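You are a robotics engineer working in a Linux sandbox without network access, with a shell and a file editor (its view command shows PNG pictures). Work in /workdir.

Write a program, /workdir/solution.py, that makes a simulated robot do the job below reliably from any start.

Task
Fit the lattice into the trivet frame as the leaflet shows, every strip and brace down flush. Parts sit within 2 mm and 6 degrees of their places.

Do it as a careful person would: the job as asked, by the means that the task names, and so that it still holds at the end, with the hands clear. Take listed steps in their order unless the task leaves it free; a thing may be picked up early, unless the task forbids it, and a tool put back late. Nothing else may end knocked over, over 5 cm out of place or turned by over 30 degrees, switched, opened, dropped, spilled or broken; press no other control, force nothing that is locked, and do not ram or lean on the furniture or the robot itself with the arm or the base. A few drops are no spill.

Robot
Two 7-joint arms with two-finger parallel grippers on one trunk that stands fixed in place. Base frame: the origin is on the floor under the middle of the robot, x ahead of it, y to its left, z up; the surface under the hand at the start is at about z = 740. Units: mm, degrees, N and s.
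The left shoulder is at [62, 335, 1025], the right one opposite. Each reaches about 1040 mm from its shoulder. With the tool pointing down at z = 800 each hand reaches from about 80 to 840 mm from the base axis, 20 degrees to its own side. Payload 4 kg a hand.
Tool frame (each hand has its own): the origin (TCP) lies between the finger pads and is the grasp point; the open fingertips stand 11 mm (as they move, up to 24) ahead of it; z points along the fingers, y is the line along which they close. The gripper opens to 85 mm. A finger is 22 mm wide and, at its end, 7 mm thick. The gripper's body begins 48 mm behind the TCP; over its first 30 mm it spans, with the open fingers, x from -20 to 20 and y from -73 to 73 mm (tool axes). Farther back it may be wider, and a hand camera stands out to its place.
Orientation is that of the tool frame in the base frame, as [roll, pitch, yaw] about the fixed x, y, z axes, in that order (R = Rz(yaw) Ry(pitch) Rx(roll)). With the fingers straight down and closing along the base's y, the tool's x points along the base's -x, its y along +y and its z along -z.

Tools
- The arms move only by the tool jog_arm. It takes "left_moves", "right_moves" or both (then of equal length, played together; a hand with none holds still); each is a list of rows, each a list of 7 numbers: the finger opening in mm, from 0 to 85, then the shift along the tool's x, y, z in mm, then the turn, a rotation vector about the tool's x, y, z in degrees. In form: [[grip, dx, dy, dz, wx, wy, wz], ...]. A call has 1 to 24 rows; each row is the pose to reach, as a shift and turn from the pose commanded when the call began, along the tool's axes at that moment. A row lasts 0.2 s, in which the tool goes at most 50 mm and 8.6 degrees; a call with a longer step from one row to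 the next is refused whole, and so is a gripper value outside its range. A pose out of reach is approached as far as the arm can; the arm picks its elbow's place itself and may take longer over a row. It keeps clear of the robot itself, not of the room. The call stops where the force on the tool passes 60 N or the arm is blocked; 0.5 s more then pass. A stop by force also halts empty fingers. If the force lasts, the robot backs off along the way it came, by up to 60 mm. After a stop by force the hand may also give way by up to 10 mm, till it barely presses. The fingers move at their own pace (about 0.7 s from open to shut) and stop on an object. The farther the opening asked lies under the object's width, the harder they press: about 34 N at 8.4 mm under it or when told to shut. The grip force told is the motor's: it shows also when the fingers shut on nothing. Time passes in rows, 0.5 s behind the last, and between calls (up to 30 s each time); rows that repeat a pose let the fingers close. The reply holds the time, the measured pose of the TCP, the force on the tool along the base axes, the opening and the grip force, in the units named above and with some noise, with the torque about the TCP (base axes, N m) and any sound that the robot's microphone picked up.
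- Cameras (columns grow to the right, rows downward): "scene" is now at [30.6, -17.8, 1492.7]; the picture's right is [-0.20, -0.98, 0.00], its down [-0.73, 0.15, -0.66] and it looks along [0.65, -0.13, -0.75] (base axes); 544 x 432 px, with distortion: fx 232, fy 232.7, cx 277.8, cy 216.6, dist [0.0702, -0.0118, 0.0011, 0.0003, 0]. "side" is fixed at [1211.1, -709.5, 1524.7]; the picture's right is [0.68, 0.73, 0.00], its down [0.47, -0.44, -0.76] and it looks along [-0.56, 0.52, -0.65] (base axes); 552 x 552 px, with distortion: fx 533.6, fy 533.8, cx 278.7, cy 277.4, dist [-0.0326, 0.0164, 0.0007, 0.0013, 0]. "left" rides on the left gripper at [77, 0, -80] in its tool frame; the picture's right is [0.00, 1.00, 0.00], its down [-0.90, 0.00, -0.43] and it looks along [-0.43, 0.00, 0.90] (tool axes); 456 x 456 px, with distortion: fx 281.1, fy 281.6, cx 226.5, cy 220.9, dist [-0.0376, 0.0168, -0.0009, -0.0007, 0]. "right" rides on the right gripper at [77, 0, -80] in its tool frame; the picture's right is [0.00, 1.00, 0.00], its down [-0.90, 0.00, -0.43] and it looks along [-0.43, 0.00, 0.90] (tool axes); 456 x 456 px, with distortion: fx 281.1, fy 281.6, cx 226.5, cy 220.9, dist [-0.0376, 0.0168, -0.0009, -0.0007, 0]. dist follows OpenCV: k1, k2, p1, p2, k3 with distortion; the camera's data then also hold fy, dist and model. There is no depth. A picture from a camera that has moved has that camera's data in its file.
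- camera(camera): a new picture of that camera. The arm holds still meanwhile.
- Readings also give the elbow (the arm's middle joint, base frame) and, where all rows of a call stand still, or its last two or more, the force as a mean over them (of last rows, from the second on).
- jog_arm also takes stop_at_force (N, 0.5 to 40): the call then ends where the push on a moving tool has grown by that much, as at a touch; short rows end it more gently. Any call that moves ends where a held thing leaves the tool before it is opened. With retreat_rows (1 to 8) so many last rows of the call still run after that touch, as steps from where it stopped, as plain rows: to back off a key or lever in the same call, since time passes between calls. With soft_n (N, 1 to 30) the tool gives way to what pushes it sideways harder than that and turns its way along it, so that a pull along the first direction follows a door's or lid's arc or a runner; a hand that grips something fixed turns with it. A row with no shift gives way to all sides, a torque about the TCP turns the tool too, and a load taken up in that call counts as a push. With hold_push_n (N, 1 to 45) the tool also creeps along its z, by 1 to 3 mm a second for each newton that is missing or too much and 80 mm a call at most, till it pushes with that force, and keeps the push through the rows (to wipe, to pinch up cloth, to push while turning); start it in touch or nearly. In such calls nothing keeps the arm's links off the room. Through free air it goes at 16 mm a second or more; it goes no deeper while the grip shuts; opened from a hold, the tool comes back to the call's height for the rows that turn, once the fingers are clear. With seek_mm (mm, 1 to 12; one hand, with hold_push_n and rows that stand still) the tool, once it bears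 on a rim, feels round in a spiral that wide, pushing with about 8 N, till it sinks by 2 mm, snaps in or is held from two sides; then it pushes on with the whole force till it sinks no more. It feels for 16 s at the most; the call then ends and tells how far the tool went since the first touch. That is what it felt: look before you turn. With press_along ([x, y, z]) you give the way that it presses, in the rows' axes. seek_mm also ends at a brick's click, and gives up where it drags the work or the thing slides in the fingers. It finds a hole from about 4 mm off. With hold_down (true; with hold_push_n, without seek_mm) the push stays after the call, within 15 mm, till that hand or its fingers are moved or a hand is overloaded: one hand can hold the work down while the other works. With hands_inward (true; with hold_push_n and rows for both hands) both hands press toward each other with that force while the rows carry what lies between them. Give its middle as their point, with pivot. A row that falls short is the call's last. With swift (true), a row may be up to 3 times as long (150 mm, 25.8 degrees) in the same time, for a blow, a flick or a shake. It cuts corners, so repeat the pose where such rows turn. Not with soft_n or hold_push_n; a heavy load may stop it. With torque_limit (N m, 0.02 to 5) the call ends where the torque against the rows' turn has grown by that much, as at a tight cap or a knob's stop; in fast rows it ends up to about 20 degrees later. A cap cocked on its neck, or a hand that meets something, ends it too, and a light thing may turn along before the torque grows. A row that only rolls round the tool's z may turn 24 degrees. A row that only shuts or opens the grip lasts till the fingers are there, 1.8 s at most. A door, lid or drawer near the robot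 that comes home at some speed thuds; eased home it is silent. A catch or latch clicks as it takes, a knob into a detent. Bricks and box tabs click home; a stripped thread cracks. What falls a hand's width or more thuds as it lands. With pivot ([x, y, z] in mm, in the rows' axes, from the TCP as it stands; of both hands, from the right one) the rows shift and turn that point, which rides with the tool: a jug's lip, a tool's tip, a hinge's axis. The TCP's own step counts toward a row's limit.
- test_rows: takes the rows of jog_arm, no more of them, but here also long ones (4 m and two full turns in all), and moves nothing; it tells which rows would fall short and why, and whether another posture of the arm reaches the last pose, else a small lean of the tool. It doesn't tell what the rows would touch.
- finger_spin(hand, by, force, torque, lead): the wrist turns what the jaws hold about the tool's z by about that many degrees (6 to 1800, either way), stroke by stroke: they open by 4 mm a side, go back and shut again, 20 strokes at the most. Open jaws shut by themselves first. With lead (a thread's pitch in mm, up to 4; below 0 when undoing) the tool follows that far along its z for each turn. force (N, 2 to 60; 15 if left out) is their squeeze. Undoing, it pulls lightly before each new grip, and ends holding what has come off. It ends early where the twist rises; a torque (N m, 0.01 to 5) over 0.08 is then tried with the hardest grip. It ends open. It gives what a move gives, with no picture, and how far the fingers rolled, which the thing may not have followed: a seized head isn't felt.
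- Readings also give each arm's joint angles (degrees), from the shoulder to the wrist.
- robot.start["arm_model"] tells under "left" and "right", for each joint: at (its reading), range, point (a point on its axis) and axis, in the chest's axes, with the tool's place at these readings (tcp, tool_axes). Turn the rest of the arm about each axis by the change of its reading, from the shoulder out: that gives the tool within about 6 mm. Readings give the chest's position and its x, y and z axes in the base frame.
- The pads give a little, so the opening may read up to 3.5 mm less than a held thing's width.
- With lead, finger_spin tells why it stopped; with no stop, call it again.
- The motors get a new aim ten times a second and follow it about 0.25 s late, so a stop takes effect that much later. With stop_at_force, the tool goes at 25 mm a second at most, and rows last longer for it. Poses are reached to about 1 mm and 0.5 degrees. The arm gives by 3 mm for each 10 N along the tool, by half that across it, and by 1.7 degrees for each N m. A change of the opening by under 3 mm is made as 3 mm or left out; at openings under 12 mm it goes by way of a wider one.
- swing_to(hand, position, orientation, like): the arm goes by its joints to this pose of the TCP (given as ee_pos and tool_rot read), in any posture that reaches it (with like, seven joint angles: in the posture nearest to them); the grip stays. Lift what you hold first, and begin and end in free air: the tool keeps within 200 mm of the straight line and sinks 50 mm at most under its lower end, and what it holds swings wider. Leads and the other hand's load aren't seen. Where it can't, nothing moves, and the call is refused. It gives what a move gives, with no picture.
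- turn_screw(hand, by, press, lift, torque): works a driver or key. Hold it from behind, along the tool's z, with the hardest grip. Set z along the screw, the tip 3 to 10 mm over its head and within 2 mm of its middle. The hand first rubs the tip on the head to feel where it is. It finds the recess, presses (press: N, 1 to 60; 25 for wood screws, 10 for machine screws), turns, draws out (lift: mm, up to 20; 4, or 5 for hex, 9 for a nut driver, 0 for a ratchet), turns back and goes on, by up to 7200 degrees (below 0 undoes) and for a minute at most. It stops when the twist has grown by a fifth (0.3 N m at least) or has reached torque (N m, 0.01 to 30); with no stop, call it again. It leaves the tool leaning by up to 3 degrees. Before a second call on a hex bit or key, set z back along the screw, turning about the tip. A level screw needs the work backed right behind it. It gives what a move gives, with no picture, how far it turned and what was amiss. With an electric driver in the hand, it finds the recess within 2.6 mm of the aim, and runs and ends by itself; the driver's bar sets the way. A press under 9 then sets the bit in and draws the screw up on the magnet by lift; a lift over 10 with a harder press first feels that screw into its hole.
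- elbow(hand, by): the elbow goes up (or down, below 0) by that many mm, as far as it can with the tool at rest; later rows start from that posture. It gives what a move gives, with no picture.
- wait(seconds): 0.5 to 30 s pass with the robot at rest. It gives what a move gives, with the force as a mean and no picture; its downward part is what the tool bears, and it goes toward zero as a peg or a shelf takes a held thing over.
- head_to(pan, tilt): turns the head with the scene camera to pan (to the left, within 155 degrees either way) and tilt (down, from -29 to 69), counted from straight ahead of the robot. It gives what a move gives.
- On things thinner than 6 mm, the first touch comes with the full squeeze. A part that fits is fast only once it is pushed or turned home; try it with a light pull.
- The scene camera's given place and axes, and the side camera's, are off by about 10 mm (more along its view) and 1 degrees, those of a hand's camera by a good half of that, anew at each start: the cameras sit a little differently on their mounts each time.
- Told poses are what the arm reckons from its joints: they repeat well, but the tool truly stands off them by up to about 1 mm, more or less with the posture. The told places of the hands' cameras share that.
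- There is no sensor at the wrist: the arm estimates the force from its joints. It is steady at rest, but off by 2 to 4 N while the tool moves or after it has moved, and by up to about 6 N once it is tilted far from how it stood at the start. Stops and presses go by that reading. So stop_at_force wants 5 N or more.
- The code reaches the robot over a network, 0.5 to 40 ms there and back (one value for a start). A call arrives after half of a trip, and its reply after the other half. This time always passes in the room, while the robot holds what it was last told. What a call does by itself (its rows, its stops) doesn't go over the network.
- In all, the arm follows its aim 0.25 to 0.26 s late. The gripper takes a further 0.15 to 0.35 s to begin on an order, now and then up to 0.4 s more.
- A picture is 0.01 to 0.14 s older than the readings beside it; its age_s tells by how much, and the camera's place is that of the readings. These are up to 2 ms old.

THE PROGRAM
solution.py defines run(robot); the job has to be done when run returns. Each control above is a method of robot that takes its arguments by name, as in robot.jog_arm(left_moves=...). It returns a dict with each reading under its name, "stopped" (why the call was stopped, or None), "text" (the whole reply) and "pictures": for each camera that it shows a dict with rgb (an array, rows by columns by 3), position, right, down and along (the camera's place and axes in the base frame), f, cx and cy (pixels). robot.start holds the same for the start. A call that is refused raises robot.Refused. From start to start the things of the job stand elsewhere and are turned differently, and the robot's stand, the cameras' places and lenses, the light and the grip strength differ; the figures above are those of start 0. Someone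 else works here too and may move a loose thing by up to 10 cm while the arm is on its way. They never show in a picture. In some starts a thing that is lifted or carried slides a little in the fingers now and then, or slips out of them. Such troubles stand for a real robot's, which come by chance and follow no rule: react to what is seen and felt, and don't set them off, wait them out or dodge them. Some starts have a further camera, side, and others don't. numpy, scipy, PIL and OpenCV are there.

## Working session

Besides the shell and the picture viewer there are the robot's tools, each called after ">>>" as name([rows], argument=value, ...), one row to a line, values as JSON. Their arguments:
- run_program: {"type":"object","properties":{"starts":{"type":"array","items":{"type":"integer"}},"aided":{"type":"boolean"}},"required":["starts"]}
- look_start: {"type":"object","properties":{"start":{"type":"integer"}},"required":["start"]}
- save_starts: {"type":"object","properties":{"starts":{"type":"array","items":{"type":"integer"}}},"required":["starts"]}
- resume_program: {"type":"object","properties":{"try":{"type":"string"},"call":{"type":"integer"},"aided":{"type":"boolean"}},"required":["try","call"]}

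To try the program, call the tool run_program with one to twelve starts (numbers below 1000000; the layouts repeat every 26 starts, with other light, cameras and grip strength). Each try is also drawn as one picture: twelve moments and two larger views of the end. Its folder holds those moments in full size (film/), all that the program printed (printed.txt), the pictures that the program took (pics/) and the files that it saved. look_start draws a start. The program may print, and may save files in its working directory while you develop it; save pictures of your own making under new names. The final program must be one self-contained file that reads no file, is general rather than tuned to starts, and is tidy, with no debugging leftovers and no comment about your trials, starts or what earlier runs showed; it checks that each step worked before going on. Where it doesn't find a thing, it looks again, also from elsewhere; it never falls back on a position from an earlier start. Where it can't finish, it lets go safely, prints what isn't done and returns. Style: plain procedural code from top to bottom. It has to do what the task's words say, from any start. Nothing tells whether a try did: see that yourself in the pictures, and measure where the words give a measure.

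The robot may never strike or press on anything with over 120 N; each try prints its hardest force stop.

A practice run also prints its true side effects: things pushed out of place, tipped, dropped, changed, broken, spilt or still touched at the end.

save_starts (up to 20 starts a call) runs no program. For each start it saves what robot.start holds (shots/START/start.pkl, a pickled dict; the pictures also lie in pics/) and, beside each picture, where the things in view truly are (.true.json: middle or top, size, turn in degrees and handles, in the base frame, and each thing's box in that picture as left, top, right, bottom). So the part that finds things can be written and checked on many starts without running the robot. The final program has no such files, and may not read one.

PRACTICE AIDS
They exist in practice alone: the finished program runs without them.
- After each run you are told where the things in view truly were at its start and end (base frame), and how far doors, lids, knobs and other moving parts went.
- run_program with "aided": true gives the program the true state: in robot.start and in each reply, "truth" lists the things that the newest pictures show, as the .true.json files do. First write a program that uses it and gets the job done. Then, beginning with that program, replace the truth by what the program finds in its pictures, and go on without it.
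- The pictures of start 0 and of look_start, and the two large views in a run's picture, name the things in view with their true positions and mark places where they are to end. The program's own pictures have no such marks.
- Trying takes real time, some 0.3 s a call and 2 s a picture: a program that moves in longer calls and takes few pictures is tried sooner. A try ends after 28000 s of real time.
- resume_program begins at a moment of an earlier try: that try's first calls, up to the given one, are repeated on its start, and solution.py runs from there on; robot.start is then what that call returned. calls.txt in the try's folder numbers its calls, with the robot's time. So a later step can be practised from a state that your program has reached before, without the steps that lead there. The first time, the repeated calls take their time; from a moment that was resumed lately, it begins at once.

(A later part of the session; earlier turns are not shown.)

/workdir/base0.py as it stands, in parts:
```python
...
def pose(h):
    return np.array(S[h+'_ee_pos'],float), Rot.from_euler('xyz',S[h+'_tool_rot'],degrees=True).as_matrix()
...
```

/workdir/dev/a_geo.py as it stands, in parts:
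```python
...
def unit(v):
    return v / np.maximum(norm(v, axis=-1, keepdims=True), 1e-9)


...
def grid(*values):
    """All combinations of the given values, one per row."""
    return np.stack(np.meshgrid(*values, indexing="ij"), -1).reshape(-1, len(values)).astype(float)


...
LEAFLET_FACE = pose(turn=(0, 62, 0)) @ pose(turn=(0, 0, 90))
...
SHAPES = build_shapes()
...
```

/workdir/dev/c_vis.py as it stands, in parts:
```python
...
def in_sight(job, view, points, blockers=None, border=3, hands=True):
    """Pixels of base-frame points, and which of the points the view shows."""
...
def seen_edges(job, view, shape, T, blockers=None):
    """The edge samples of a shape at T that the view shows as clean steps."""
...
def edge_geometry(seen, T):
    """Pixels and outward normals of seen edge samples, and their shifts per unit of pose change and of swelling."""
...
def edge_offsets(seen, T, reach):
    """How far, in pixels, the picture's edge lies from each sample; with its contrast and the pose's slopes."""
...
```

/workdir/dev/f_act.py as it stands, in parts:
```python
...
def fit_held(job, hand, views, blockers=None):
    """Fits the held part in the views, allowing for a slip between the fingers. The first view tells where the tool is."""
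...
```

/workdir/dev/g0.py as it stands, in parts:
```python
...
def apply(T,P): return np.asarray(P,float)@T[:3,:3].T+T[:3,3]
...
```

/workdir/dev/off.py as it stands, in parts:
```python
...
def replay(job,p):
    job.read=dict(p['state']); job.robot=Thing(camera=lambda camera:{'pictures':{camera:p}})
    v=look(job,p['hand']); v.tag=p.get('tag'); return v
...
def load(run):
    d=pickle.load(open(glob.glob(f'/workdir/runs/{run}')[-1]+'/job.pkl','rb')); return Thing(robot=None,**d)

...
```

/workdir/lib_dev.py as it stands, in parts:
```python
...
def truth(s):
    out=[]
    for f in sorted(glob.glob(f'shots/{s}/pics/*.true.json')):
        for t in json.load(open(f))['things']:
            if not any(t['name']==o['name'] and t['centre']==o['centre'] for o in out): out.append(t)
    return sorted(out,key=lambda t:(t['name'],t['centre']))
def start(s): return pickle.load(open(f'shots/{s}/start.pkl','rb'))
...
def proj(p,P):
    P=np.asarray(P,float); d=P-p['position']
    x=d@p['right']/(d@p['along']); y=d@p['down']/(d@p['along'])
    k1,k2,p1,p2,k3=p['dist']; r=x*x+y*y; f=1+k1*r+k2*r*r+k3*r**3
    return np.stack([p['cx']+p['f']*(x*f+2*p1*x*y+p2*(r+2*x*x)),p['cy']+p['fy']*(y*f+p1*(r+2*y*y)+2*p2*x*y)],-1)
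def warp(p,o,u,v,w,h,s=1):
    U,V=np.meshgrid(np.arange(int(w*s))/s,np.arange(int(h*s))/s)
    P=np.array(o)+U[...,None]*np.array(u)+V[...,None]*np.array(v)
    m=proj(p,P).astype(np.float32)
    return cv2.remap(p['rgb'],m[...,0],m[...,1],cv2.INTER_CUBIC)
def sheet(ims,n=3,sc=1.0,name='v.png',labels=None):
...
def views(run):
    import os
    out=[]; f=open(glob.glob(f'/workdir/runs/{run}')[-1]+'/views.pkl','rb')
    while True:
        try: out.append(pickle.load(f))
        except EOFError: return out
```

View /workdir/runs/018_start21/film.png

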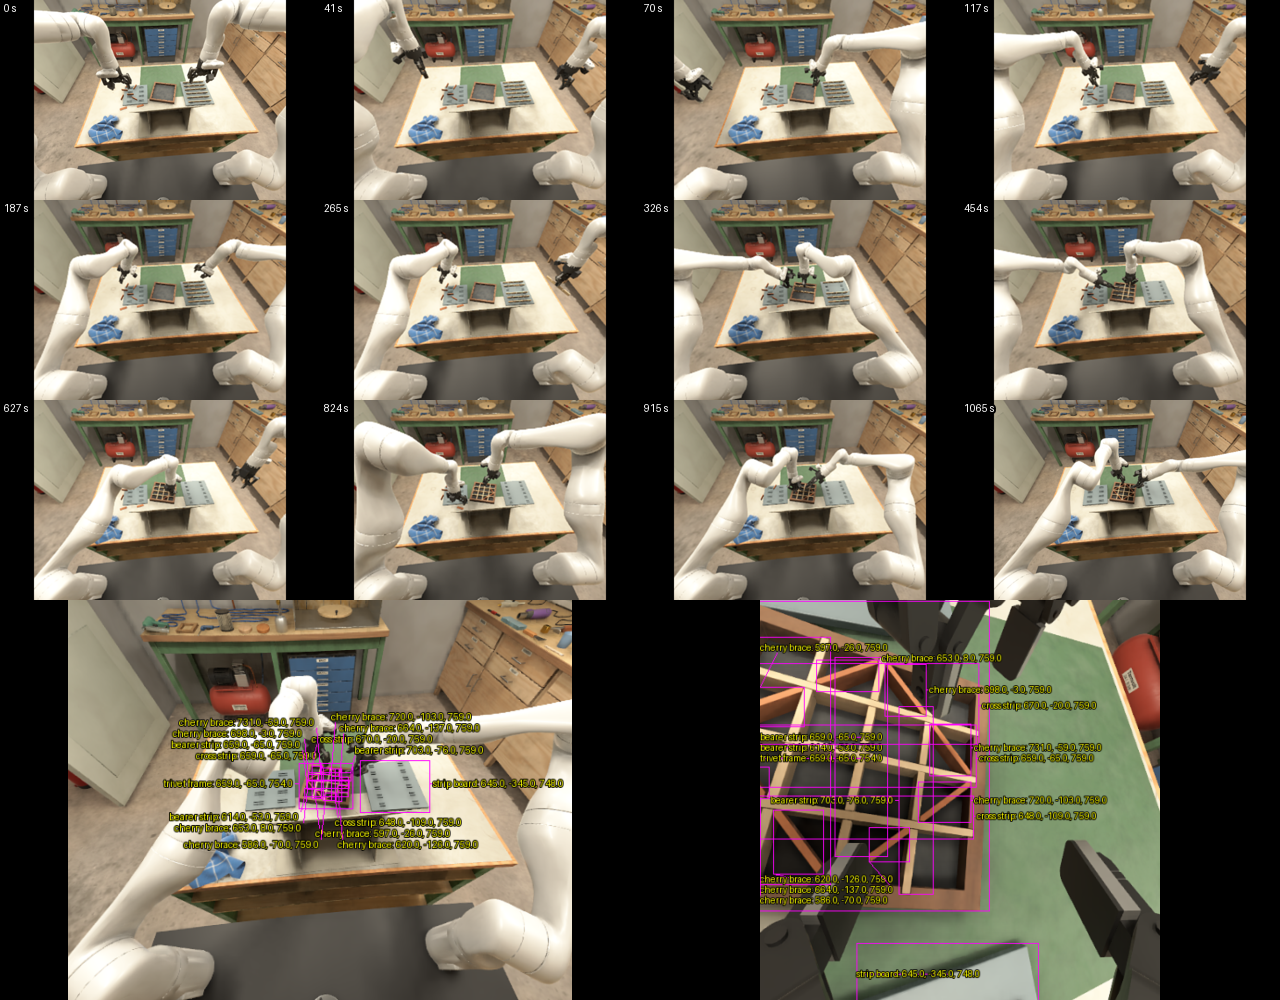

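```bash
cd /workdir; cut -c1-190 runs/018_start21/log.txt | grep -v cand | head -230
```

```text
mount 6 [0.12 0.2  1.08 0.84 0.99 0.5 ] [ -2.03  -3.84 -17.58  -0.16  -0.28   0.74] [-1.52  3.44  7.63  0.09 -0.06  0.89] [659.38 -63.88 739.99] -14.12920535054232
leaflet 0.7876458676195349 [482.22 -69.33 739.99] 1.1008550903318246
mount 15 [0.42 0.49 1.13 1.78 0.74 1.09 0.77 0.79 0.69 0.55 0.92 0.65 1.02 0.6  0.81] [ -1.74  -3.91 -17.78  -0.18  -0.31   0.73] [-2.11  3.14  7.59  0.05  0.03  0.83] [659.16 -63.99 740.02]
notches [(24, 0.008), (20, 0.161)]
brace board [0.79, 0.29, 0.32, 0.38, 0.19, 0.31] [661.79 178.9  740.11] 91.322567160876
strip board [0.3, 0.18, 0.74, 0.41, 0.18, 0.15] [ 645.31 -345.12  739.62] 89.97980610051816
   ends [('cross', 1, 64.7), ('bearer', -1, 38.0)]
inspect cross [ 535.21 -344.88  760.02] 90.0 [0. 0. 1.] 0.94 40
   ends [('cross', 1, 83.5), ('bearer', -1, 43.2)]
inspect cross [ 579.11 -345.06  760.02] 90.0 [ 0. -0.  1.] 0.93 41
   ends [('cross', 1, 90.0), ('bearer', -1, 56.0)]
inspect cross [ 623.15 -344.84  760.02] 90.0 [ 0. -0.  1.] 0.91 42
   ends [('bearer', 1, 78.7), ('cross', -1, -18.0)]
inspect bearer [ 667.09 -344.9   760.02] 90.0 [-0.  0.  1.] 0.91 43
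   ends [('bearer', 1, 118.4), ('cross', -1, -8.2)]
inspect bearer [ 711.31 -344.71  760.02] 89.9 [ 0. -0.  1.] 0.95 44
   ends [('bearer', 1, 100.4), ('cross', -1, -17.5)]
inspect bearer [ 755.2  -344.75  760.02] 89.9 [ 0. -0.  1.] 0.96 45
inspect brace [528.24 267.16 742.52] 107.8 [-0.  1.  0.] 0.94 46
inspect brace [542.1  136.14 742.52] 103.7 [-0.  1.  0.] 0.94 47
inspect brace [606.62 182.29 760.02] 54.6 [-0.  0.  1.] 0.91 48
inspect brace [638.12 289.27 749.01] 165.0 [-0. -0.  1.] 0.91 49
inspect brace [656.05 221.67 760.02] 89.8 [ 0. -0.  1.] 0.94 50
inspect brace [708.59 276.07 760.02] 77.1 [0. 0. 1.] 0.95 51
inspect brace [738.28 188.7  760.02] 156.0 [0. 0. 1.] 0.93 52
inspect brace [763.64 259.13 760.01] 162.4 [-0.  0.  1.] 0.96 53
-- call 115 t 187.2 cpu 41
-- call 115 t 187.2 cpu 42
PICK bearer [ 667.09 -344.9   760.02] right 0.0 6.0 [  0.     0.    22.34   0.   180.     0.  ] 12.0
  last look 54 0.98 181 [ 0.24  0.23  0.12  0.02 -0.09 -0.05]
  closed 6.1 6.0 F=[-1.1, 0.1, -0.5] w=6.1 ff=40.6
-- call 122 t 202.7 cpu 42
INSERT bearer right [0. 0.]
  work [(1.0, 327)] [-0.37 -0.16 -0.08  0.01 -0.02 -0.01]
  held [55] 0.88 173 [ 0.31 -0.32  1.02 -0.09 -0.16  0.01]
  work [(1.0, 236)] [ 0.08  0.28 -0.23 -0.   -0.03 -0.01]
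  held [56] 0.85 170 [ 0.14  0.05  0.14 -0.03 -0.08 -0.02]
  trace 21:0.1 20:-0.1 19:-0.4 18:0.7 17:0.6 16:0.4 15:0.0 14:-0.1 13:-0.1 11:0.4 9:0.1 7:0.0 5:0.1 3:0.8 1:1.0 0:1.7 w1.7 w1.7 w1.7 w1.7 w1.8 w1.9
  work [(0.97, 121)] [-0.59  0.29 -0.07 -0.01 -0.02  0.06]
  held [57] 0.88 171 [-0.23  0.02 -0.43  0.02 -0.25  0.01]
  stuck at [ 0.67 -0.25  1.16 -0.1  -0.19  0.17]
TROUBLE the bearer did not go in
  frame 58 1.0 [ 0.13  0.03 -0.09  0.02 -0.02  0.05]
-- call 159 t 267.5 cpu 43
INSERT bearer right [0. 0.]
  work [(1.0, 311)] [-0.12 -0.07 -0.07  0.   -0.04 -0.03]
  held [59] 0.95 171 [-0.22 -0.12 -1.43 -0.1   0.26  0.02]
  work [(1.0, 244)] [-0.1  -0.16 -0.01  0.   -0.03  0.03]
  held [60] 0.88 173 [-0.    0.04 -0.05 -0.08  0.01 -0.02]
  trace 21:-0.6 20:-0.4 19:0.6 18:0.3 17:0.0 16:0.1 15:-0.1 14:-0.4 13:-0.3 11:0.5 9:0.0 7:0.0 5:0.0 3:-0.3 1:0.1 0:0.9 -1:1.9
  seated 0.900000000000091 (array([ 0.39,  0.08,  0.1 ,  0.22, -0.24, -0.01]), 0.9834254143646409)
-- call 188 t 300.3 cpu 43
PICK bearer [ 711.31 -344.71  760.02] right 0.0 6.0 [  0.     0.    22.34   0.   180.     0.  ] 12.0
  last look 62 0.98 181 [ 0.13  0.25  0.12  0.   -0.13 -0.  ]
  closed 6.1 6.0 F=[0.7, 2.4, 1.6] w=6.1 ff=40.6
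-- call 195 t 313.0 cpu 43
INSERT bearer right [  0. -46.]
  work [(0.98, 321), (0.93, 354)] [ 0.5   0.66  0.34  0.03 -0.02  0.01] [ 0.57  0.19 -0.2  -0.03 -0.03  0.05]
  held [64] 0.77 173 [ 0.    0.12  0.29 -0.06 -0.2  -0.08]
  held [64, 65] 0.87 294 [ 0.12  0.1   0.12 -0.3  -0.26 -0.07]
  work [(0.98, 206), (0.93, 356)] [-0.1  -0.11  0.06  0.   -0.01 -0.05] [-0.04 -0.41 -0.14 -0.04 -0.04  0.01]
  held [66] 0.81 172 [-0.07  0.03  0.15  0.03  0.03 -0.04]
  held [66, 67] 0.88 294 [ 0.02 -0.02  0.   -0.14 -0.04 -0.02]
  trace 21:-0.7 20:-0.6 19:-0.9 18:0.2 17:0.0 16:-0.1 15:-0.6 14:-0.5 13:-0.7 11:-0.4 9:-0.2 7:-0.8 5:0.3 3:0.0 1:0.5 0:0.3 -1:0.3 -2:1.1 -3:2.1
  seated -0.8999999999999773 (array([-0.27,  0.01, -0.13, -0.21, -0.13,  0.02]), 0.9642857142857143)
-- call 230 t 346.2 cpu 44
PICK bearer [ 755.2  -344.75  760.02] right 0.0 6.0 [  0.     0.    22.34   0.   180.     0.  ] 12.0
  last look 70 0.99 181 [ 0.11  0.28  0.09  0.02 -0.11  0.  ]
  closed 6.1 6.0 F=[0.7, 1.6, 0.8] w=6.1 ff=40.9
-- call 236 t 355.8 cpu 44
INSERT bearer right [ 0. 46.]
  work [(0.96, 325)] [-0.44 -0.31 -0.27 -0.01  0.02  0.02]
  held [71] 0.89 171 [ 0.07 -0.36  0.8  -0.08 -0.05 -0.  ]
  work [(0.96, 239)] [ 0.07 -0.01  0.07 -0.    0.01 -0.  ]
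  held [72] 0.87 172 [ 0.17 -0.01  0.19 -0.07 -0.11  0.05]
  trace 21:-0.3 20:0.0 19:-0.1 18:-0.1 17:-0.3 16:0.7 15:0.7 14:0.8 13:-0.9 11:0.8 9:0.4 7:0.0 5:0.4 3:0.4 1:1.0 0:0.5 -1:1.5 -2:2.5
  seated 0.5 (array([-0.04,  0.17,  0.39, -0.06, -0.1 , -0.02]), 1.0)
-- call 267 t 391.5 cpu 45
PICK cross [ 623.15 -344.84  760.02] right 2.2 6.0 [-23.     0.    22.34   0.   180.     0.  ] 12.0
  last look 74 0.97 150 [ 0.26  0.07  0.02  0.02 -0.03 -0.06]
  closed 6.1 6.0 F=[-0.6, 2.2, 2.5] w=6.1 ff=40.9
-- call 274 t 404.2 cpu 45
INSERT cross right [0. 0.]
  work [(0.92, 461), (0.95, 555)] [ 0.15  0.51 -0.07 -0.   -0.02  0.  ] [ 0.61 -0.14 -0.25 -0.06 -0.05  0.04]
  held [76] 0.73 142 [-0.3   0.26  1.16 -0.03  0.23  0.05]
  held [76, 77] 0.87 357 [0.13 0.32 0.36 0.36 0.06 0.03]
  work [(0.9, 412), (0.96, 559)] [-0.15 -0.01  0.23  0.   -0.04 -0.01] [ 0.49 -0.68 -0.2  -0.06 -0.05  0.04]
  held [78] 0.79 142 [-0.37 -0.13  0.46 -0.05  0.01 -0.11]
  held [78, 79] 0.83 322 [-0.16 -0.08  0.11  0.28 -0.14 -0.11]
  trace 21:-0.3 20:-0.4 19:-0.5 18:-0.5 17:-0.6 16:-0.5 15:-0.6 14:0.2 13:0.5 12:0.4 11:-0.1 10:0.0 9:0.0 8:0.0 7:-0.1 6:-0.4 5:-0.7 4:0.4 2:0.1 1:0.2 0:0.0 -1:1.0 -2:2.0
  seated 0.0 (array([ 0.08, -0.08,  0.21,  0.9 , -0.06, -0.07]), 0.9730538922155688)
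-- call 313 t 441.4 cpu 46
PICK cross [ 579.11 -345.06  760.02] right 2.2 6.0 [-23.     0.    22.34   0.   180.     0.  ] 12.0
  last look 82 0.98 150 [ 0.45  0.19  0.01 -0.   -0.01 -0.05]
  closed 6.1 6.0 F=[-1.9, 1.8, -0.1] w=6.1 ff=40.4
-- call 319 t 450.9 cpu 47
INSERT cross right [-46.   0.]
  work [(0.93, 449), (0.93, 492)] [ 0.16 -0.04 -0.13  0.03 -0.01  0.02] [ 0.58 -0.71 -0.24 -0.02 -0.01  0.05]
  held [84] 0.82 142 [-0.33  0.26  1.25  0.05  0.33 -0.02]
  held [84, 85] 0.92 365 [ 0.12  0.28  0.36  0.32  0.04 -0.06]
  work [(0.89, 356), (0.92, 536)] [-0.04 -0.23  0.21 -0.01  0.01 -0.06] [ 0.37 -0.67 -0.23 -0.03 -0.04  0.02]
  held [86] 0.81 143 [-0.31 -0.07  0.5  -0.07  0.03 -0.02]
  held [86, 87] 0.89 348 [ 0.12 -0.02  0.23  0.27 -0.04 -0.03]
  trace 21:-0.8 20:-0.4 19:-0.8 18:-0.8 17:0.2 16:0.3 15:-0.1 14:-0.4 13:-0.3 12:-0.7 11:-0.8 10:-0.3 9:-0.2 8:0.3 7:1.3 w-0.7 6:0.2 5:1.2 w-0.4 4:0.4 2:0.3 1:1.0 0:0.7 -1:1.1 -2:2.0
  seated 0.0 (array([-0.07,  0.13,  0.08,  0.97,  0.09,  0.  ]), 0.9563953488372093)
-- call 360 t 491.8 cpu 47
PICK cross [ 535.21 -344.88  760.02] right 2.2 6.0 [-23.     0.    22.34   0.   180.     0.  ] 12.0
  last look 90 1.0 150 [ 0.38  0.28  0.04  0.02 -0.05 -0.09]
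  closed 6.1 6.0 F=[-0.2, 2.4, 3.5] w=6.1 ff=40.7
-- call 366 t 501.5 cpu 47
INSERT cross right [46.  0.]
  work [(0.89, 467), (0.96, 542)] [-0.08  0.2  -0.12  0.01  0.01  0.09] [ 0.39 -0.15 -0.45 -0.   -0.05  0.06]
  held [92] 0.8 141 [-0.05  0.25  0.71  0.03  0.12 -0.01]
  held [92, 93] 0.87 365 [ 0.23  0.26  0.23  0.36 -0.04 -0.06]
  work [(0.9, 356), (0.95, 572)] [-0.02 -0.22 -0.23  0.   -0.   -0.02] [ 0.46 -0.34 -0.49 -0.01 -0.04 -0.03]
  held [94] 0.78 144 [-1.57  0.31 -3.82 -0.15  5.4   0.34]
  held [94, 95] 0.84 352 [-0.03  0.    0.14  0.25 -0.04 -0.02]
  trace 21:-0.4 20:0.0 19:-0.1 18:-0.1 17:-0.2 16:-0.3 15:-0.3 14:-0.3 13:-0.5 12:-0.2 11:-0.5 10:-0.4 9:0.4 8:0.8 7:0.5 6:1.2 w-0.3 5:0.4 4:1.0 2:0.8 1:1.9 w0.1 0:0.6 -1:1.3 -2:2.3
  seated 0.3000000000000682 (array([-0.16, -0.02,  0.14,  0.95,  0.  , -0.04]), 0.9476744186046512)
-- call 408 t 549.5 cpu 48
PICK brace [606.62 182.29 760.02] left 0.0 5.0 [  0.     0.    22.32   0.   180.     0.  ] 12.0
  last look 98 1.0 68 [ 0.2   0.08 -0.01  0.01 -0.   -0.05]
  closed 4.8 5.0 F=[0.0, 0.7, 3.2] w=4.8 ff=38.9
-- call 414 t 560.3 cpu 49
INSERT brace left [-23.  69.]
  work [(0.89, 567)] [ 0.19 -0.62  0.15  0.02 -0.02  0.02]
  held [99] 0.86 105 [ 0.14  0.26 -0.85  0.03 -0.31  0.21]
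  work [(0.89, 512)] [-0.04 -0.01  0.42  0.03 -0.04 -0.01]
  held [100] 0.88 104 [ 0.24  0.1  -0.53  0.05 -0.02  0.19]
  trace 21:0.2 20:0.1 19:0.1 18:-0.1 17:0.2 16:0.1 15:0.0 14:-0.1 13:0.2 11:2.8 w0.1 9:0.1 7:0.1 5:0.0 3:0.2 1:0.0 0:0.3 -1:-0.3 -2:-0.1 -3:0.9 -4:1.9
  seated -2.1000000000000227 (array([-0.02, -0.1 ,  0.59,  0.1 , -4.63, -0.36]), 1.0)
-- call 447 t 597.2 cpu 49
PICK brace [656.05 221.67 760.02] left 0.9 5.0 [   2.54    0.     22.18   -0.   -174.     -0.  ] 12.0
  last look 102 1.0 68 [-0.44  0.36 -0.02 -0.01  0.02  0.15]
  closed 4.8 5.0 F=[0.4, 0.9, 3.2] w=4.8 ff=39.0
-- call 453 t 607.2 cpu 50
INSERT brace left [-69.  23.]
  work [(0.87, 605)] [-0.02  0.19  0.52  0.03 -0.11 -0.02]
  held [103] 0.84 54 [-0.    0.33 -0.64  0.03 -0.21  0.29]
  work [(0.83, 532)] [-0.16  0.02  0.28  0.05 -0.11 -0.01]
  held [104] 0.88 51 [ 0.02  0.03 -0.19 -0.   -0.05  0.11]
  trace 21:-0.2 20:-0.1 19:-0.6 18:-0.5 17:-0.1 16:-0.1 15:-0.3 14:-0.3 13:-0.1 11:-0.4 9:-0.5 7:-0.1 5:-0.5 3:0.1 1:0.0 0:-0.1 -1:0.4 -2:1.4 -3:2.4
  seated -0.599999999999909 (array([ 0.04, -0.09,  1.59,  0.08, -1.3 , -0.1 ]), 0.9354838709677419)
-- call 483 t 636.1 cpu 50
PICK brace [528.24 267.16 742.52] left 11.0 56.0 [  0.    17.76   0.    69.28 -69.28  69.28] 12.0
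  last look 106 0.95 165 [-0.19 -0.06  0.29  0.04 -0.07  0.01]
  closed 55.7 56.0 F=[-1.0, 0.7, 5.7] w=55.7 ff=41.7
-- call 489 t 647.8 cpu 52
HAND OVER left [560.72 114.85 879.7 ] [-0.05 -0.83 -0.56] [  0.     0.   -22.32   0.     0.   180.  ] 0.0
  held [107] 0.87 147 [-0.18  0.4   0.18 -0.74 -0.15 -0.23]
  held [108] 0.94 54 [ 0.01 -0.   -0.28 -0.    0.   -0.  ]
  closed 4.8 5.0 F=[-2.7, 4.0, 1.1] w=4.8 ff=39.2
-- call 498 t 664.2 cpu 52
INSERT brace right [-69. -23.]
  work [(0.86, 538), (0.87, 829)] [ 0.17  0.16 -0.03  0.02 -0.   -0.09] [ 0.96  0.08  0.15  0.02 -0.02 -0.01]
  held [110] 0.77 101 [-1.4  -0.35 -0.71 -0.17 -0.01 -0.05]
  held [110, 111] 0.72 159 [-0.86 -0.45  0.08 -0.25  0.05 -0.05]
  work [(0.86, 434), (0.88, 802)] [-0.17  0.01 -0.06  0.03  0.01  0.01] [ 0.77 -0.04  0.1   0.01 -0.03  0.07]
  held [112] 0.64 104 [ 0.02 -0.42 -0.65  0.08  0.07  0.41]
  held [112, 113] 0.69 43 [-7.06 -0.53 -0.64  0.01 20.65  0.18]
  trace 21:-0.1 20:0.0 19:0.0 18:-0.3 17:-0.3 16:-0.3 15:-0.2 14:-0.6 13:-0.3 11:0.0 9:-0.3 7:1.4 w0.6 5:2.5 w2.4 w2.6 w2.6 w2.6 w2.2 w2.1
  work [(0.81, 404), (0.88, 790)] [ 0.41 -0.26  0.    0.02 -0.01 -0.02] [ 1.04 -0.15  0.1   0.01 -0.02  0.07]
  held [114] 0.66 42 [-0.19 -0.06  0.68  0.    0.66  0.09]
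  held [114, 115] 0.8 169 [  6.26   0.64   2.85  -0.02 -21.16  -0.11]
  stuck at [  4.56  -0.05   9.85   0.02 -21.25  -0.14]
TROUBLE the brace did not go in
  frame 116 0.92 [ 0.16 -0.13  0.07  0.04 -0.    0.11]
-- call 538 t 733.4 cpu 54
INSERT brace right [-69. -23.]
  work [(0.85, 538), (0.89, 831)] [-0.2   0.3  -0.24  0.02  0.01 -0.06] [ 0.45  0.25  0.01  0.   -0.03  0.  ]
  held [118] 0.72 106 [-0.48 -0.05 -0.79  0.05  0.19  0.04]
  held [118, 119] 0.7 154 [ 0.24 -0.55 -0.43  0.13 -0.01  0.44]
  work [(0.84, 438), (0.89, 798)] [-0.17 -0.21  0.03  0.02  0.01 -0.02] [ 0.63 -0.06  0.02  0.01 -0.03  0.06]
  held [120] 0.64 104 [-0.41 -0.02  0.65  0.01  1.13  0.37]
  held [120, 121] 0.63 122 [-0.39 -0.02  0.71  0.01  1.17  0.37]
  trace 21:0.1 20:0.1 19:-0.1 18:-0.2 17:0.3 16:1.2 w0.4 15:1.4 w0.6 14:1.5 w0.3 13:0.5 11:-0.3 9:0.9 7:0.7 5:2.4 w0.5 3:0.7 1:0.3 0:0.7 -1:1.0 -2:2.0
  seated 0.0 (array([-0.06,  0.34,  0.28, -0.33, -0.76, -0.67]), 0.883495145631068)
-- call 577 t 785.2 cpu 55
PICK brace [542.1  136.14 742.52] left 11.9 56.0 [  0.    17.76  -8.    69.28 -69.28  69.28] 12.0
  last look 124 0.98 153 [-0.08 -0.04 -0.23  0.03  0.1  -0.  ]
  closed 55.7 56.0 F=[0.5, 1.2, 5.7] w=55.7 ff=41.3
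TROUBLE a part slipped out of the left hand
  frame 125 0.9 [ 0.24  0.27 -0.35  0.02 -0.    0.08]
-- call 588 t 805.7 cpu 56
inspect brace [521.37 136.43 742.52] 67.1 [-0.  1.  0.] 0.85 130
-- call 598 t 818.1 cpu 58
PICK brace [521.37 136.43 742.52] left 11.0 56.0 [  0.    17.76   0.    69.28 -69.28  69.28] 12.0
  last look 131 0.96 165 [-0.1  -0.03 -0.1   0.05 -0.02 -0.  ]
  closed 55.7 56.0 F=[-0.8, 0.8, 5.5] w=55.7 ff=41.7
-- call 604 t 831.1 cpu 59
HAND OVER left [617.73 115.53 928.02] [ 0.13 -0.87 -0.47] [  0.     0.   -22.32   0.     0.   180.  ] 0.0
  held [132] 0.86 147 [-0.22  0.23 -0.07 -0.81  0.15  0.08]
  held [133] 0.97 56 [-0.02 -0.31 -0.29 -0.13 -0.01  0.29]
  closed 5.1 5.0 F=[-0.5, 1.4, 1.0] w=5.1 ff=38.8
-- call 613 t 845.8 cpu 59
INSERT brace right [-23. -69.]
  work [(0.89, 513), (0.9, 715)] [-0.05  0.17 -0.24  0.02  0.03 -0.01] [ 0.45 -0.16  0.14 -0.02 -0.03  0.  ]
  held [135] 0.87 96 [-1.25 -0.27 -0.82 -0.1  -0.34  0.04]
  held [135, 136] 0.81 158 [-1.2  -0.28  0.09 -0.23  0.73 -0.02]
  work [(0.89, 419), (0.89, 683)] [-0.03 -0.07 -0.18  0.03  0.01  0.01] [ 0.45 -0.29 -0.04 -0.01 -0.03  0.  ]
  held [137] 0.69 89 [  2.12   0.16  -0.12  -0.07 -18.36   0.11]
  held [137, 138] 0.63 130 [-0.28 -0.52 -1.41  0.03 -0.67  0.75]
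  trace 21:0.5 20:0.5 19:0.4 18:0.3 17:0.6 16:0.6 15:0.4 14:0.3 13:0.8 11:0.1 9:0.2 7:0.7 5:0.5 3:0.3 1:0.4 0:0.7 -1:0.8 -2:1.8
  seated -0.20000000000004547 (array([-0.34,  0.08,  0.23, -0.1 , -0.48, -1.09]), 0.9036144578313253)
-- call 648 t 881.2 cpu 60
PICK brace [708.59 276.07 760.02] left 0.0 5.0 [  0.     0.    22.32   0.   180.     0.  ] 12.0
  last look 141 0.96 68 [-0.06 -0.03 -0.02  0.    0.01 -0.04]
  closed 4.8 5.0 F=[0.5, -0.3, 2.6] w=4.8 ff=39.4
-- call 654 t 890.6 cpu 61
INSERT brace left [69. 23.]
  work [(0.88, 667), (0.89, 832)] [ 0.23 -0.06  0.24 -0.02 -0.01  0.05] [-0.15 -0.   -0.09  0.04  0.04  0.03]
  held [143] 0.87 106 [-0.27  0.22 -0.31  0.02  0.    0.2 ]
  held [143, 144] 0.86 176 [-0.79  0.2   0.47  0.09  0.2   0.19]
  work [(0.87, 564), (0.89, 812)] [ 0.05 -0.11  0.41 -0.02  0.    0.01] [-0.39  0.09 -0.16  0.04  0.03 -0.01]
  held [145] 0.85 104 [ 0.17  0.09 -0.2  -0.02 -0.2   0.24]
  held [145, 146] 0.84 154 [0.08 0.1  0.01 0.01 0.08 0.24]
  trace 21:-0.3 20:-0.3 19:-0.2 18:-0.3 17:-0.8 16:0.2 15:1.0 14:1.3 w0.1 13:0.1 11:-0.9 9:0.5 7:-0.7 5:0.3 3:-0.2 1:-0.1 0:0.1 -1:0.6 -2:1.6
  seated -0.39999999999997726 (array([-0.29, -0.06,  0.32,  0.15,  0.3 , -0.11]), 0.9190283400809717)
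-- call 690 t 929.3 cpu 62
PICK brace [738.28 188.7  760.02] left 0.0 5.0 [  0.     0.    22.32   0.   180.     0.  ] 12.0
  last look 149 1.0 68 [-0.24  0.41 -0.02 -0.01  0.01 -0.03]
  closed 4.8 5.0 F=[-0.6, 0.4, 2.7] w=4.8 ff=38.4
-- call 696 t 940.5 cpu 62
INSERT brace left [23. 69.]
  work [(0.86, 730), (0.9, 661)] [ 0.02 -0.05  0.25 -0.01 -0.03 -0.07] [-0.24  0.08  0.07  0.05  0.   -0.  ]
  held [151] 0.88 106 [ 0.23  0.22 -0.36 -0.02 -0.16  0.27]
  held [151, 152] 0.93 165 [-0.05  0.14  0.54  0.03 -0.38  0.05]
  work [(0.82, 620), (0.9, 613)] [-0.18 -0.17  0.47 -0.03 -0.02  0.01] [-0.33  0.03 -0.13  0.05  0.01  0.1 ]
  held [153] 0.81 104 [-0.2   0.17  0.01  0.   -0.    0.37]
  held [153, 154] 0.82 145 [-0.12  0.17 -0.02  0.01  0.1   0.37]
```

```bash
cd /workdir; export OMP_NUM_THREADS=1; cut -c1-190 runs/018_start21/log.txt | grep -v cand | tail -n +231; ls -la runs/018_start21 | head -20; du -sh runs/018_start21 runs; df -h /workdir | tail -1; python3 - <<'E'
import lib_dev
V=lib_dev.views('018*')
print(len(V))
idx=[109,110,111,112,113,116,len(V)-2,len(V)-1,137]
lib_dev.sheet([V[i]['rgb'] for i in idx],3,0.95,labels=[f"{i} {V[i]['hand'][0]}" for i in idx])
E
```

```text
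  trace 21:-0.7 20:-0.5 19:-0.8 18:-0.5 17:-0.9 16:0.3 15:-0.3 14:0.2 13:0.5 11:-0.5 9:0.1 7:-0.4 5:-0.4 3:-0.8 1:0.0 0:0.2 -1:1.0 -2:1.9
  seated -0.09999999999990905 (array([ 0.33, -0.09,  0.43,  0.46,  0.41, -0.42]), 0.8962075848303394)
-- call 731 t 977.8 cpu 63
PICK brace [763.64 259.13 760.01] left 0.9 5.0 [   2.54    0.     22.18   -0.   -174.     -0.  ] 12.0
  last look 157 1.0 68 [-0.04  0.18 -0.01  0.01  0.01  0.01]
  closed 4.8 5.0 F=[0.2, 0.1, 3.6] w=4.8 ff=39.7
-- call 737 t 989.4 cpu 63
INSERT brace left [ 69. -23.]
  work [(0.85, 735)] [ 0.07  0.34  0.26 -0.01  0.    0.03]
  held [158] 0.93 58 [-0.39  0.25  0.06  0.11 -0.31  0.2 ]
  work [(0.85, 595)] [-0.19  0.02  0.19 -0.    0.01 -0.03]
  held [159] 0.86 51 [-0.07  0.1  -0.13  0.11  0.43  0.16]
  trace 21:-0.1 20:0.1 19:0.0 18:-0.2 17:0.3 16:1.2 w0.2 15:0.9 14:0.9 13:0.6 11:0.3 9:0.2 7:0.0 5:-0.2 3:-0.1 1:0.6 0:0.4 -1:0.8 -2:1.8
  seated -0.1999999999999318 (array([-0.09, -0.43, -1.14,  0.42, -2.88, -0.06]), 0.9491525423728814)
-- call 767 t 1020.6 cpu 63
PICK brace [638.12 289.27 749.01] left 13.8 5.0 [   5.06    0.     26.79   -0.   -168.     -0.  ] 12.0
  last look 161 0.91 62 [-0.04  0.39 -0.   -0.    0.   -0.32]
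  closed 4.8 5.0 F=[-0.2, 0.2, 4.3] w=4.8 ff=38.9
-- call 773 t 1029.7 cpu 63
INSERT brace left [ 23. -69.]
  work [(0.8, 735), (0.9, 741)] [-0.02 -0.33  0.34  0.02 -0.    0.05] [ 0.31 -0.6  -0.15  0.01 -0.05 -0.02]
  held [163] 0.92 40 [ 0.07  0.06 -0.11  0.11  0.35 -0.13]
  held [163, 164] 0.97 120 [ 0.19  0.15  0.59 -0.07 -0.19  0.27]
  work [(0.75, 635), (0.89, 697)] [-0.05  0.18  0.23  0.01 -0.01 -0.03] [ 0.41 -0.21 -0.17  0.02 -0.05 -0.07]
  held [165] 0.86 51 [-0.27  0.2   0.11  0.07  0.21  0.17]
  held [165, 166] 0.86 124 [ 0.09  0.18  0.33  0.01 -0.77  0.22]
  trace 21:0.3 20:0.3 19:0.0 18:0.1 17:0.3 16:0.1 15:0.1 14:-0.1 13:0.2 11:0.8 9:0.2 7:-0.1 5:-0.5 3:0.6 1:0.0 0:0.7 -1:1.7
  seated 0.7000000000000455 (array([ 0.37, -0.08,  0.14,  0.03, -0.14, -0.34]), 0.9346642468239564)
total 105304
drwxr-xr-x  4 agent agent      4096 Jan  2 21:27 .
drwxr-xr-x 26 agent agent      4096 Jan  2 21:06 ..
-rw-r--r--  1 agent agent     15865 Jan  1  1970 calls.txt
drwxr-xr-x  2 agent agent      4096 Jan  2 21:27 film
-rw-r--r--  1 agent agent   1492916 Jan  1  1970 film.png
-rw-r--r--  1 agent agent     11757 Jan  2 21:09 job115.pkl
-rw-r--r--  1 agent agent     11938 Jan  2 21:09 job122.pkl
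-rw-r--r--  1 agent agent     12094 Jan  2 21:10 job159.pkl
-rw-r--r--  1 agent agent     11878 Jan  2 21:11 job188.pkl
-rw-r--r--  1 agent agent     11909 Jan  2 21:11 job195.pkl
-rw-r--r--  1 agent agent     11690 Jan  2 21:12 job230.pkl
-rw-r--r--  1 agent agent     11731 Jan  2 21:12 job236.pkl
-rw-r--r--  1 agent agent     11509 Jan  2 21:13 job267.pkl
-rw-r--r--  1 agent agent     11542 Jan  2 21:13 job274.pkl
-rw-r--r--  1 agent agent     11322 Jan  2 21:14 job313.pkl
-rw-r--r--  1 agent agent     11351 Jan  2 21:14 job319.pkl
-rw-r--r--  1 agent agent     11136 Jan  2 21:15 job360.pkl
-rw-r--r--  1 agent agent     11175 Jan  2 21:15 job366.pkl
-rw-r--r--  1 agent agent     10952 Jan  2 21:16 job408.pkl
152M	runs/018_start21
289M	runs
/dev/vda        252G  2.0G   80G   3% /
169
```

View /workdir/v.png

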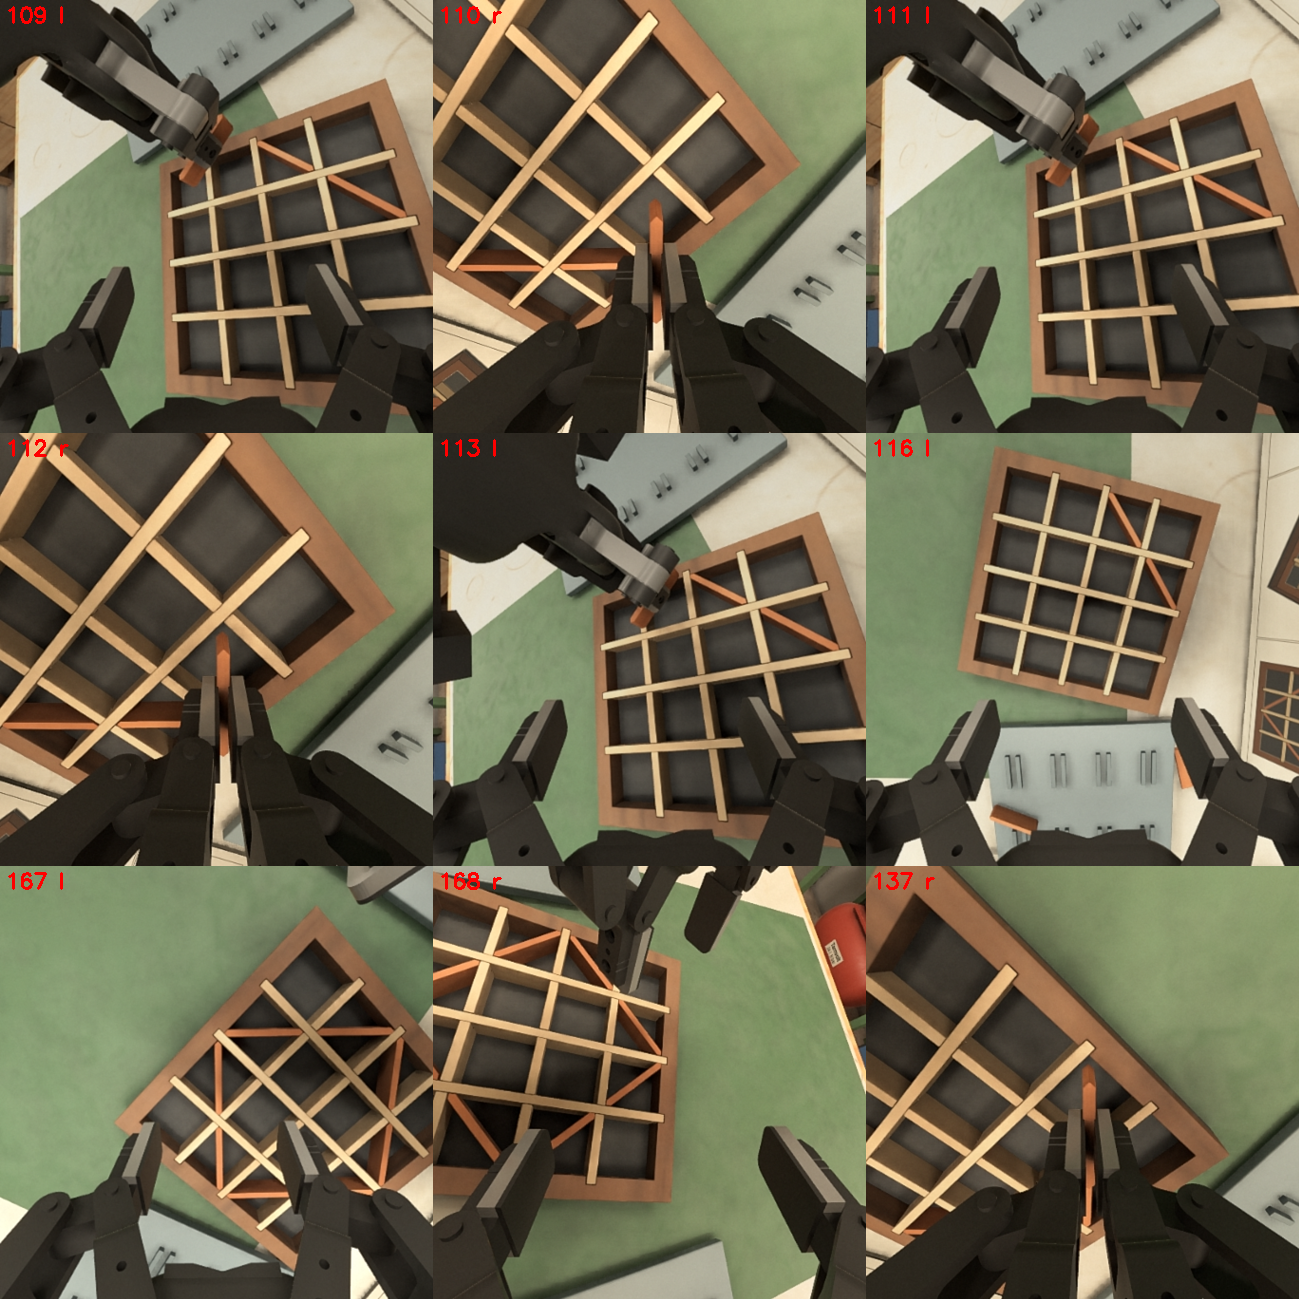

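```bash
cd /workdir; export OMP_NUM_THREADS=1; cat > dev/t14.py <<'E'
exec(open('/workdir/dev/off.py').read())
ims=[];lab=[]
for s in range(26):
    st=lib_dev.start(s); tr=lib_dev.truth(s)
    l=[t for t in tr if t['name']=='trivet leaflet']
    if not l: print(s,'no leaflet'); continue
    c=l[0]['centre']; yaw=l[0]['yaw']
    L=pose((c[0],c[1],740),(0,0,yaw-90))@pose((95,0,0))
    if s==14: L=pose((765,c[1],740),(0,0,180))
    F=L@LEAFLET_FACE
    best=None
    for n,p in st['pictures'].items():
        mid=apply(F,[0,100,0]); v=unit(np.array(p['position'])-mid); face=v@F[:3,2]
        P=apply(F,grid([-200,0,200],[20,150,280],[0])); u=lib_dev.proj({k:np.array(x) if isinstance(x,list) else x for k,x in p.items()},P)
        ok=((u>0)&(u<np.array(p['rgb'].shape[1::-1]))).all(1).mean()
        q=face*ok*p['f']/norm(np.array(p['position'])-mid)
        if best is None or q>best[0]: best=(q,n,p)
    p={k:np.array(x) if isinstance(x,list) else x for k,x in best[2].items()}
    ims.append(lib_dev.warp(p,apply(F,[-230,310,0]),F[:3,0],-F[:3,1],460,330,0.6)); lab.append(f'{s} {best[1][:2]}')
sheet(ims,5,1.0,labels=lab)
E
python3 dev/t14.py
```

```text
1 no leaflet
3 no leaflet
10 no leaflet
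14 no leaflet
16 no leaflet
18 no leaflet
19 no leaflet
```

View /workdir/v.png

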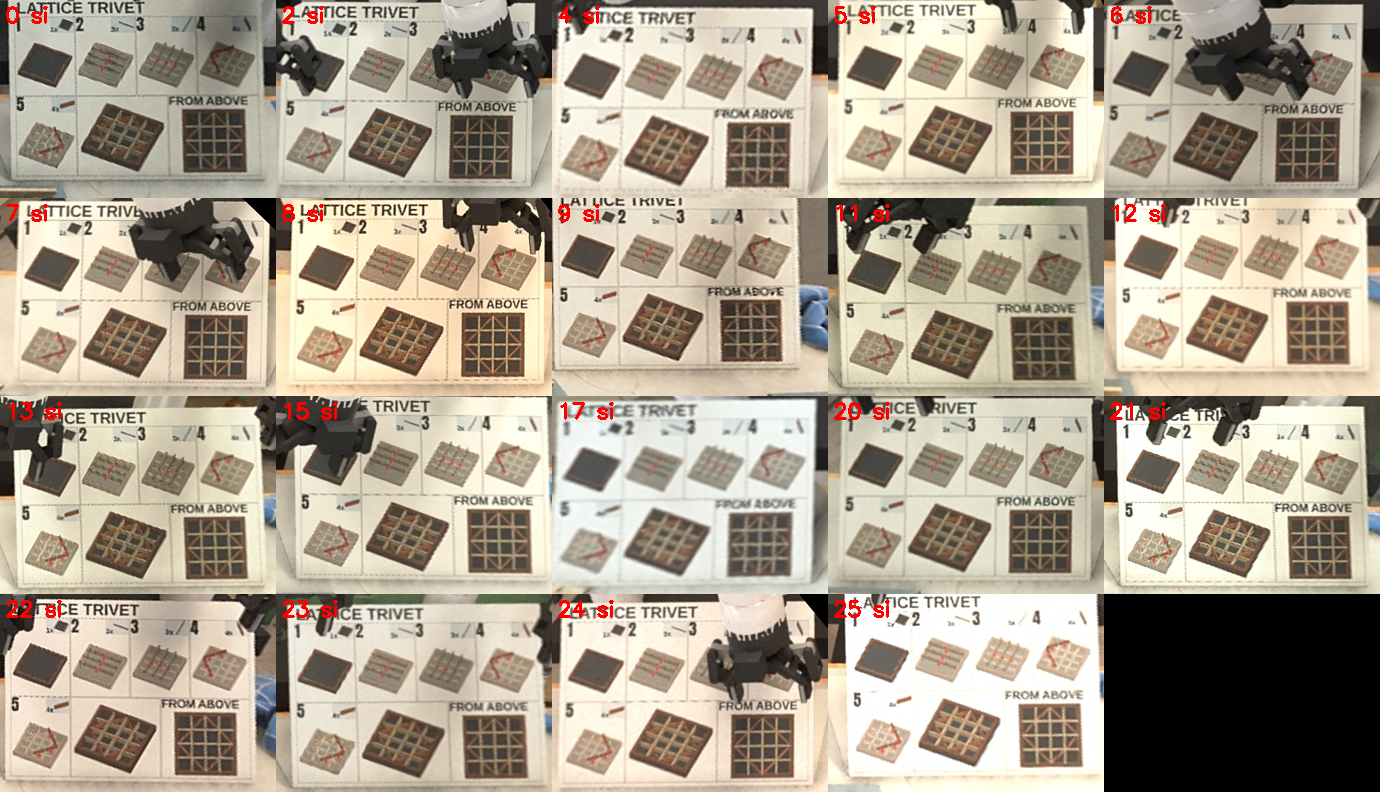

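```bash
cd /workdir; export OMP_NUM_THREADS=1; cat >> dev/off.py <<'E'
def jobat(run,call):
    d=pickle.load(open(glob.glob(f'/workdir/runs/{run}')[-1]+f'/job{call}.pkl','rb')); return Thing(robot=None,**d)
def marks(job,view,shape,T,sc=4,size=150,blockers=None,mid=None):
    s=seen_edges(job,view,SHAPES[shape] if isinstance(shape,str) else shape,T,blockers)
    im=cv2.resize(view.picture['rgb'],None,fx=sc,fy=sc,interpolation=cv2.INTER_CUBIC)
    c=in_sight(job,view,T[None,:3,3] if mid is None else np.array([mid],float))[0][0]
    if len(s.points):
        miss,con,_=edge_offsets(s,T,1.5)
        for u,m,k in zip(edge_geometry(s,T)[0],miss,con):
            cv2.circle(im,(int((u[0]+.5)*sc),int((u[1]+.5)*sc)),1 if sc<4 else 2,(0,0,255) if k<=5 else (0,255,0) if abs(m)<.8 else (255,0,255),-1)
    x,y=(np.clip(c-size/2,0,456-size)*sc).astype(int)
    return im[y:y+int(size*sc),x:x+int(size*sc)]
E
cat > dev/t15.py <<'E'
exec(open('/workdir/dev/off.py').read())
import builtins
V=lib_dev.views('018*')
ims=[]
job=jobat('018*',498)
for n,h in ((110,'right'),(112,'right'),(113,'right')):
    v=replay(job,V[n]); v.n=n
    f=fit_held(job,h,[v]); ims.append(marks(job,v,'brace',f.pose,4,110))
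job=jobat('018*',613)
for n,h in ((135,'right'),(137,'right'),(138,'right')):
    v=replay(job,V[n]); v.n=n
    f=fit_held(job,h,[v]); ims.append(marks(job,v,'brace',f.pose,4,110))
sheet(ims,3)
E
python3 dev/t15.py
```

```text
  held [110] 0.71 102 [ 1.29 -0.4   0.58  0.16 -0.06  0.04]
  held [112] 0.8 95 [ 1.34 -0.32  0.65  0.15 -0.12  0.02]
  held [113] 0.71 30 [-0.49  0.13 -0.44 -0.02 34.1   0.  ]
  held [135] 0.87 95 [ 1.26 -0.27  0.84  0.1  -0.31 -0.04]
  held [137] 0.88 95 [ 1.39 -0.26  0.39  0.12  0.53 -0.02]
  held [138] 0.7 41 [-1.76  0.15  0.12 -0.02  0.19  0.  ]
```

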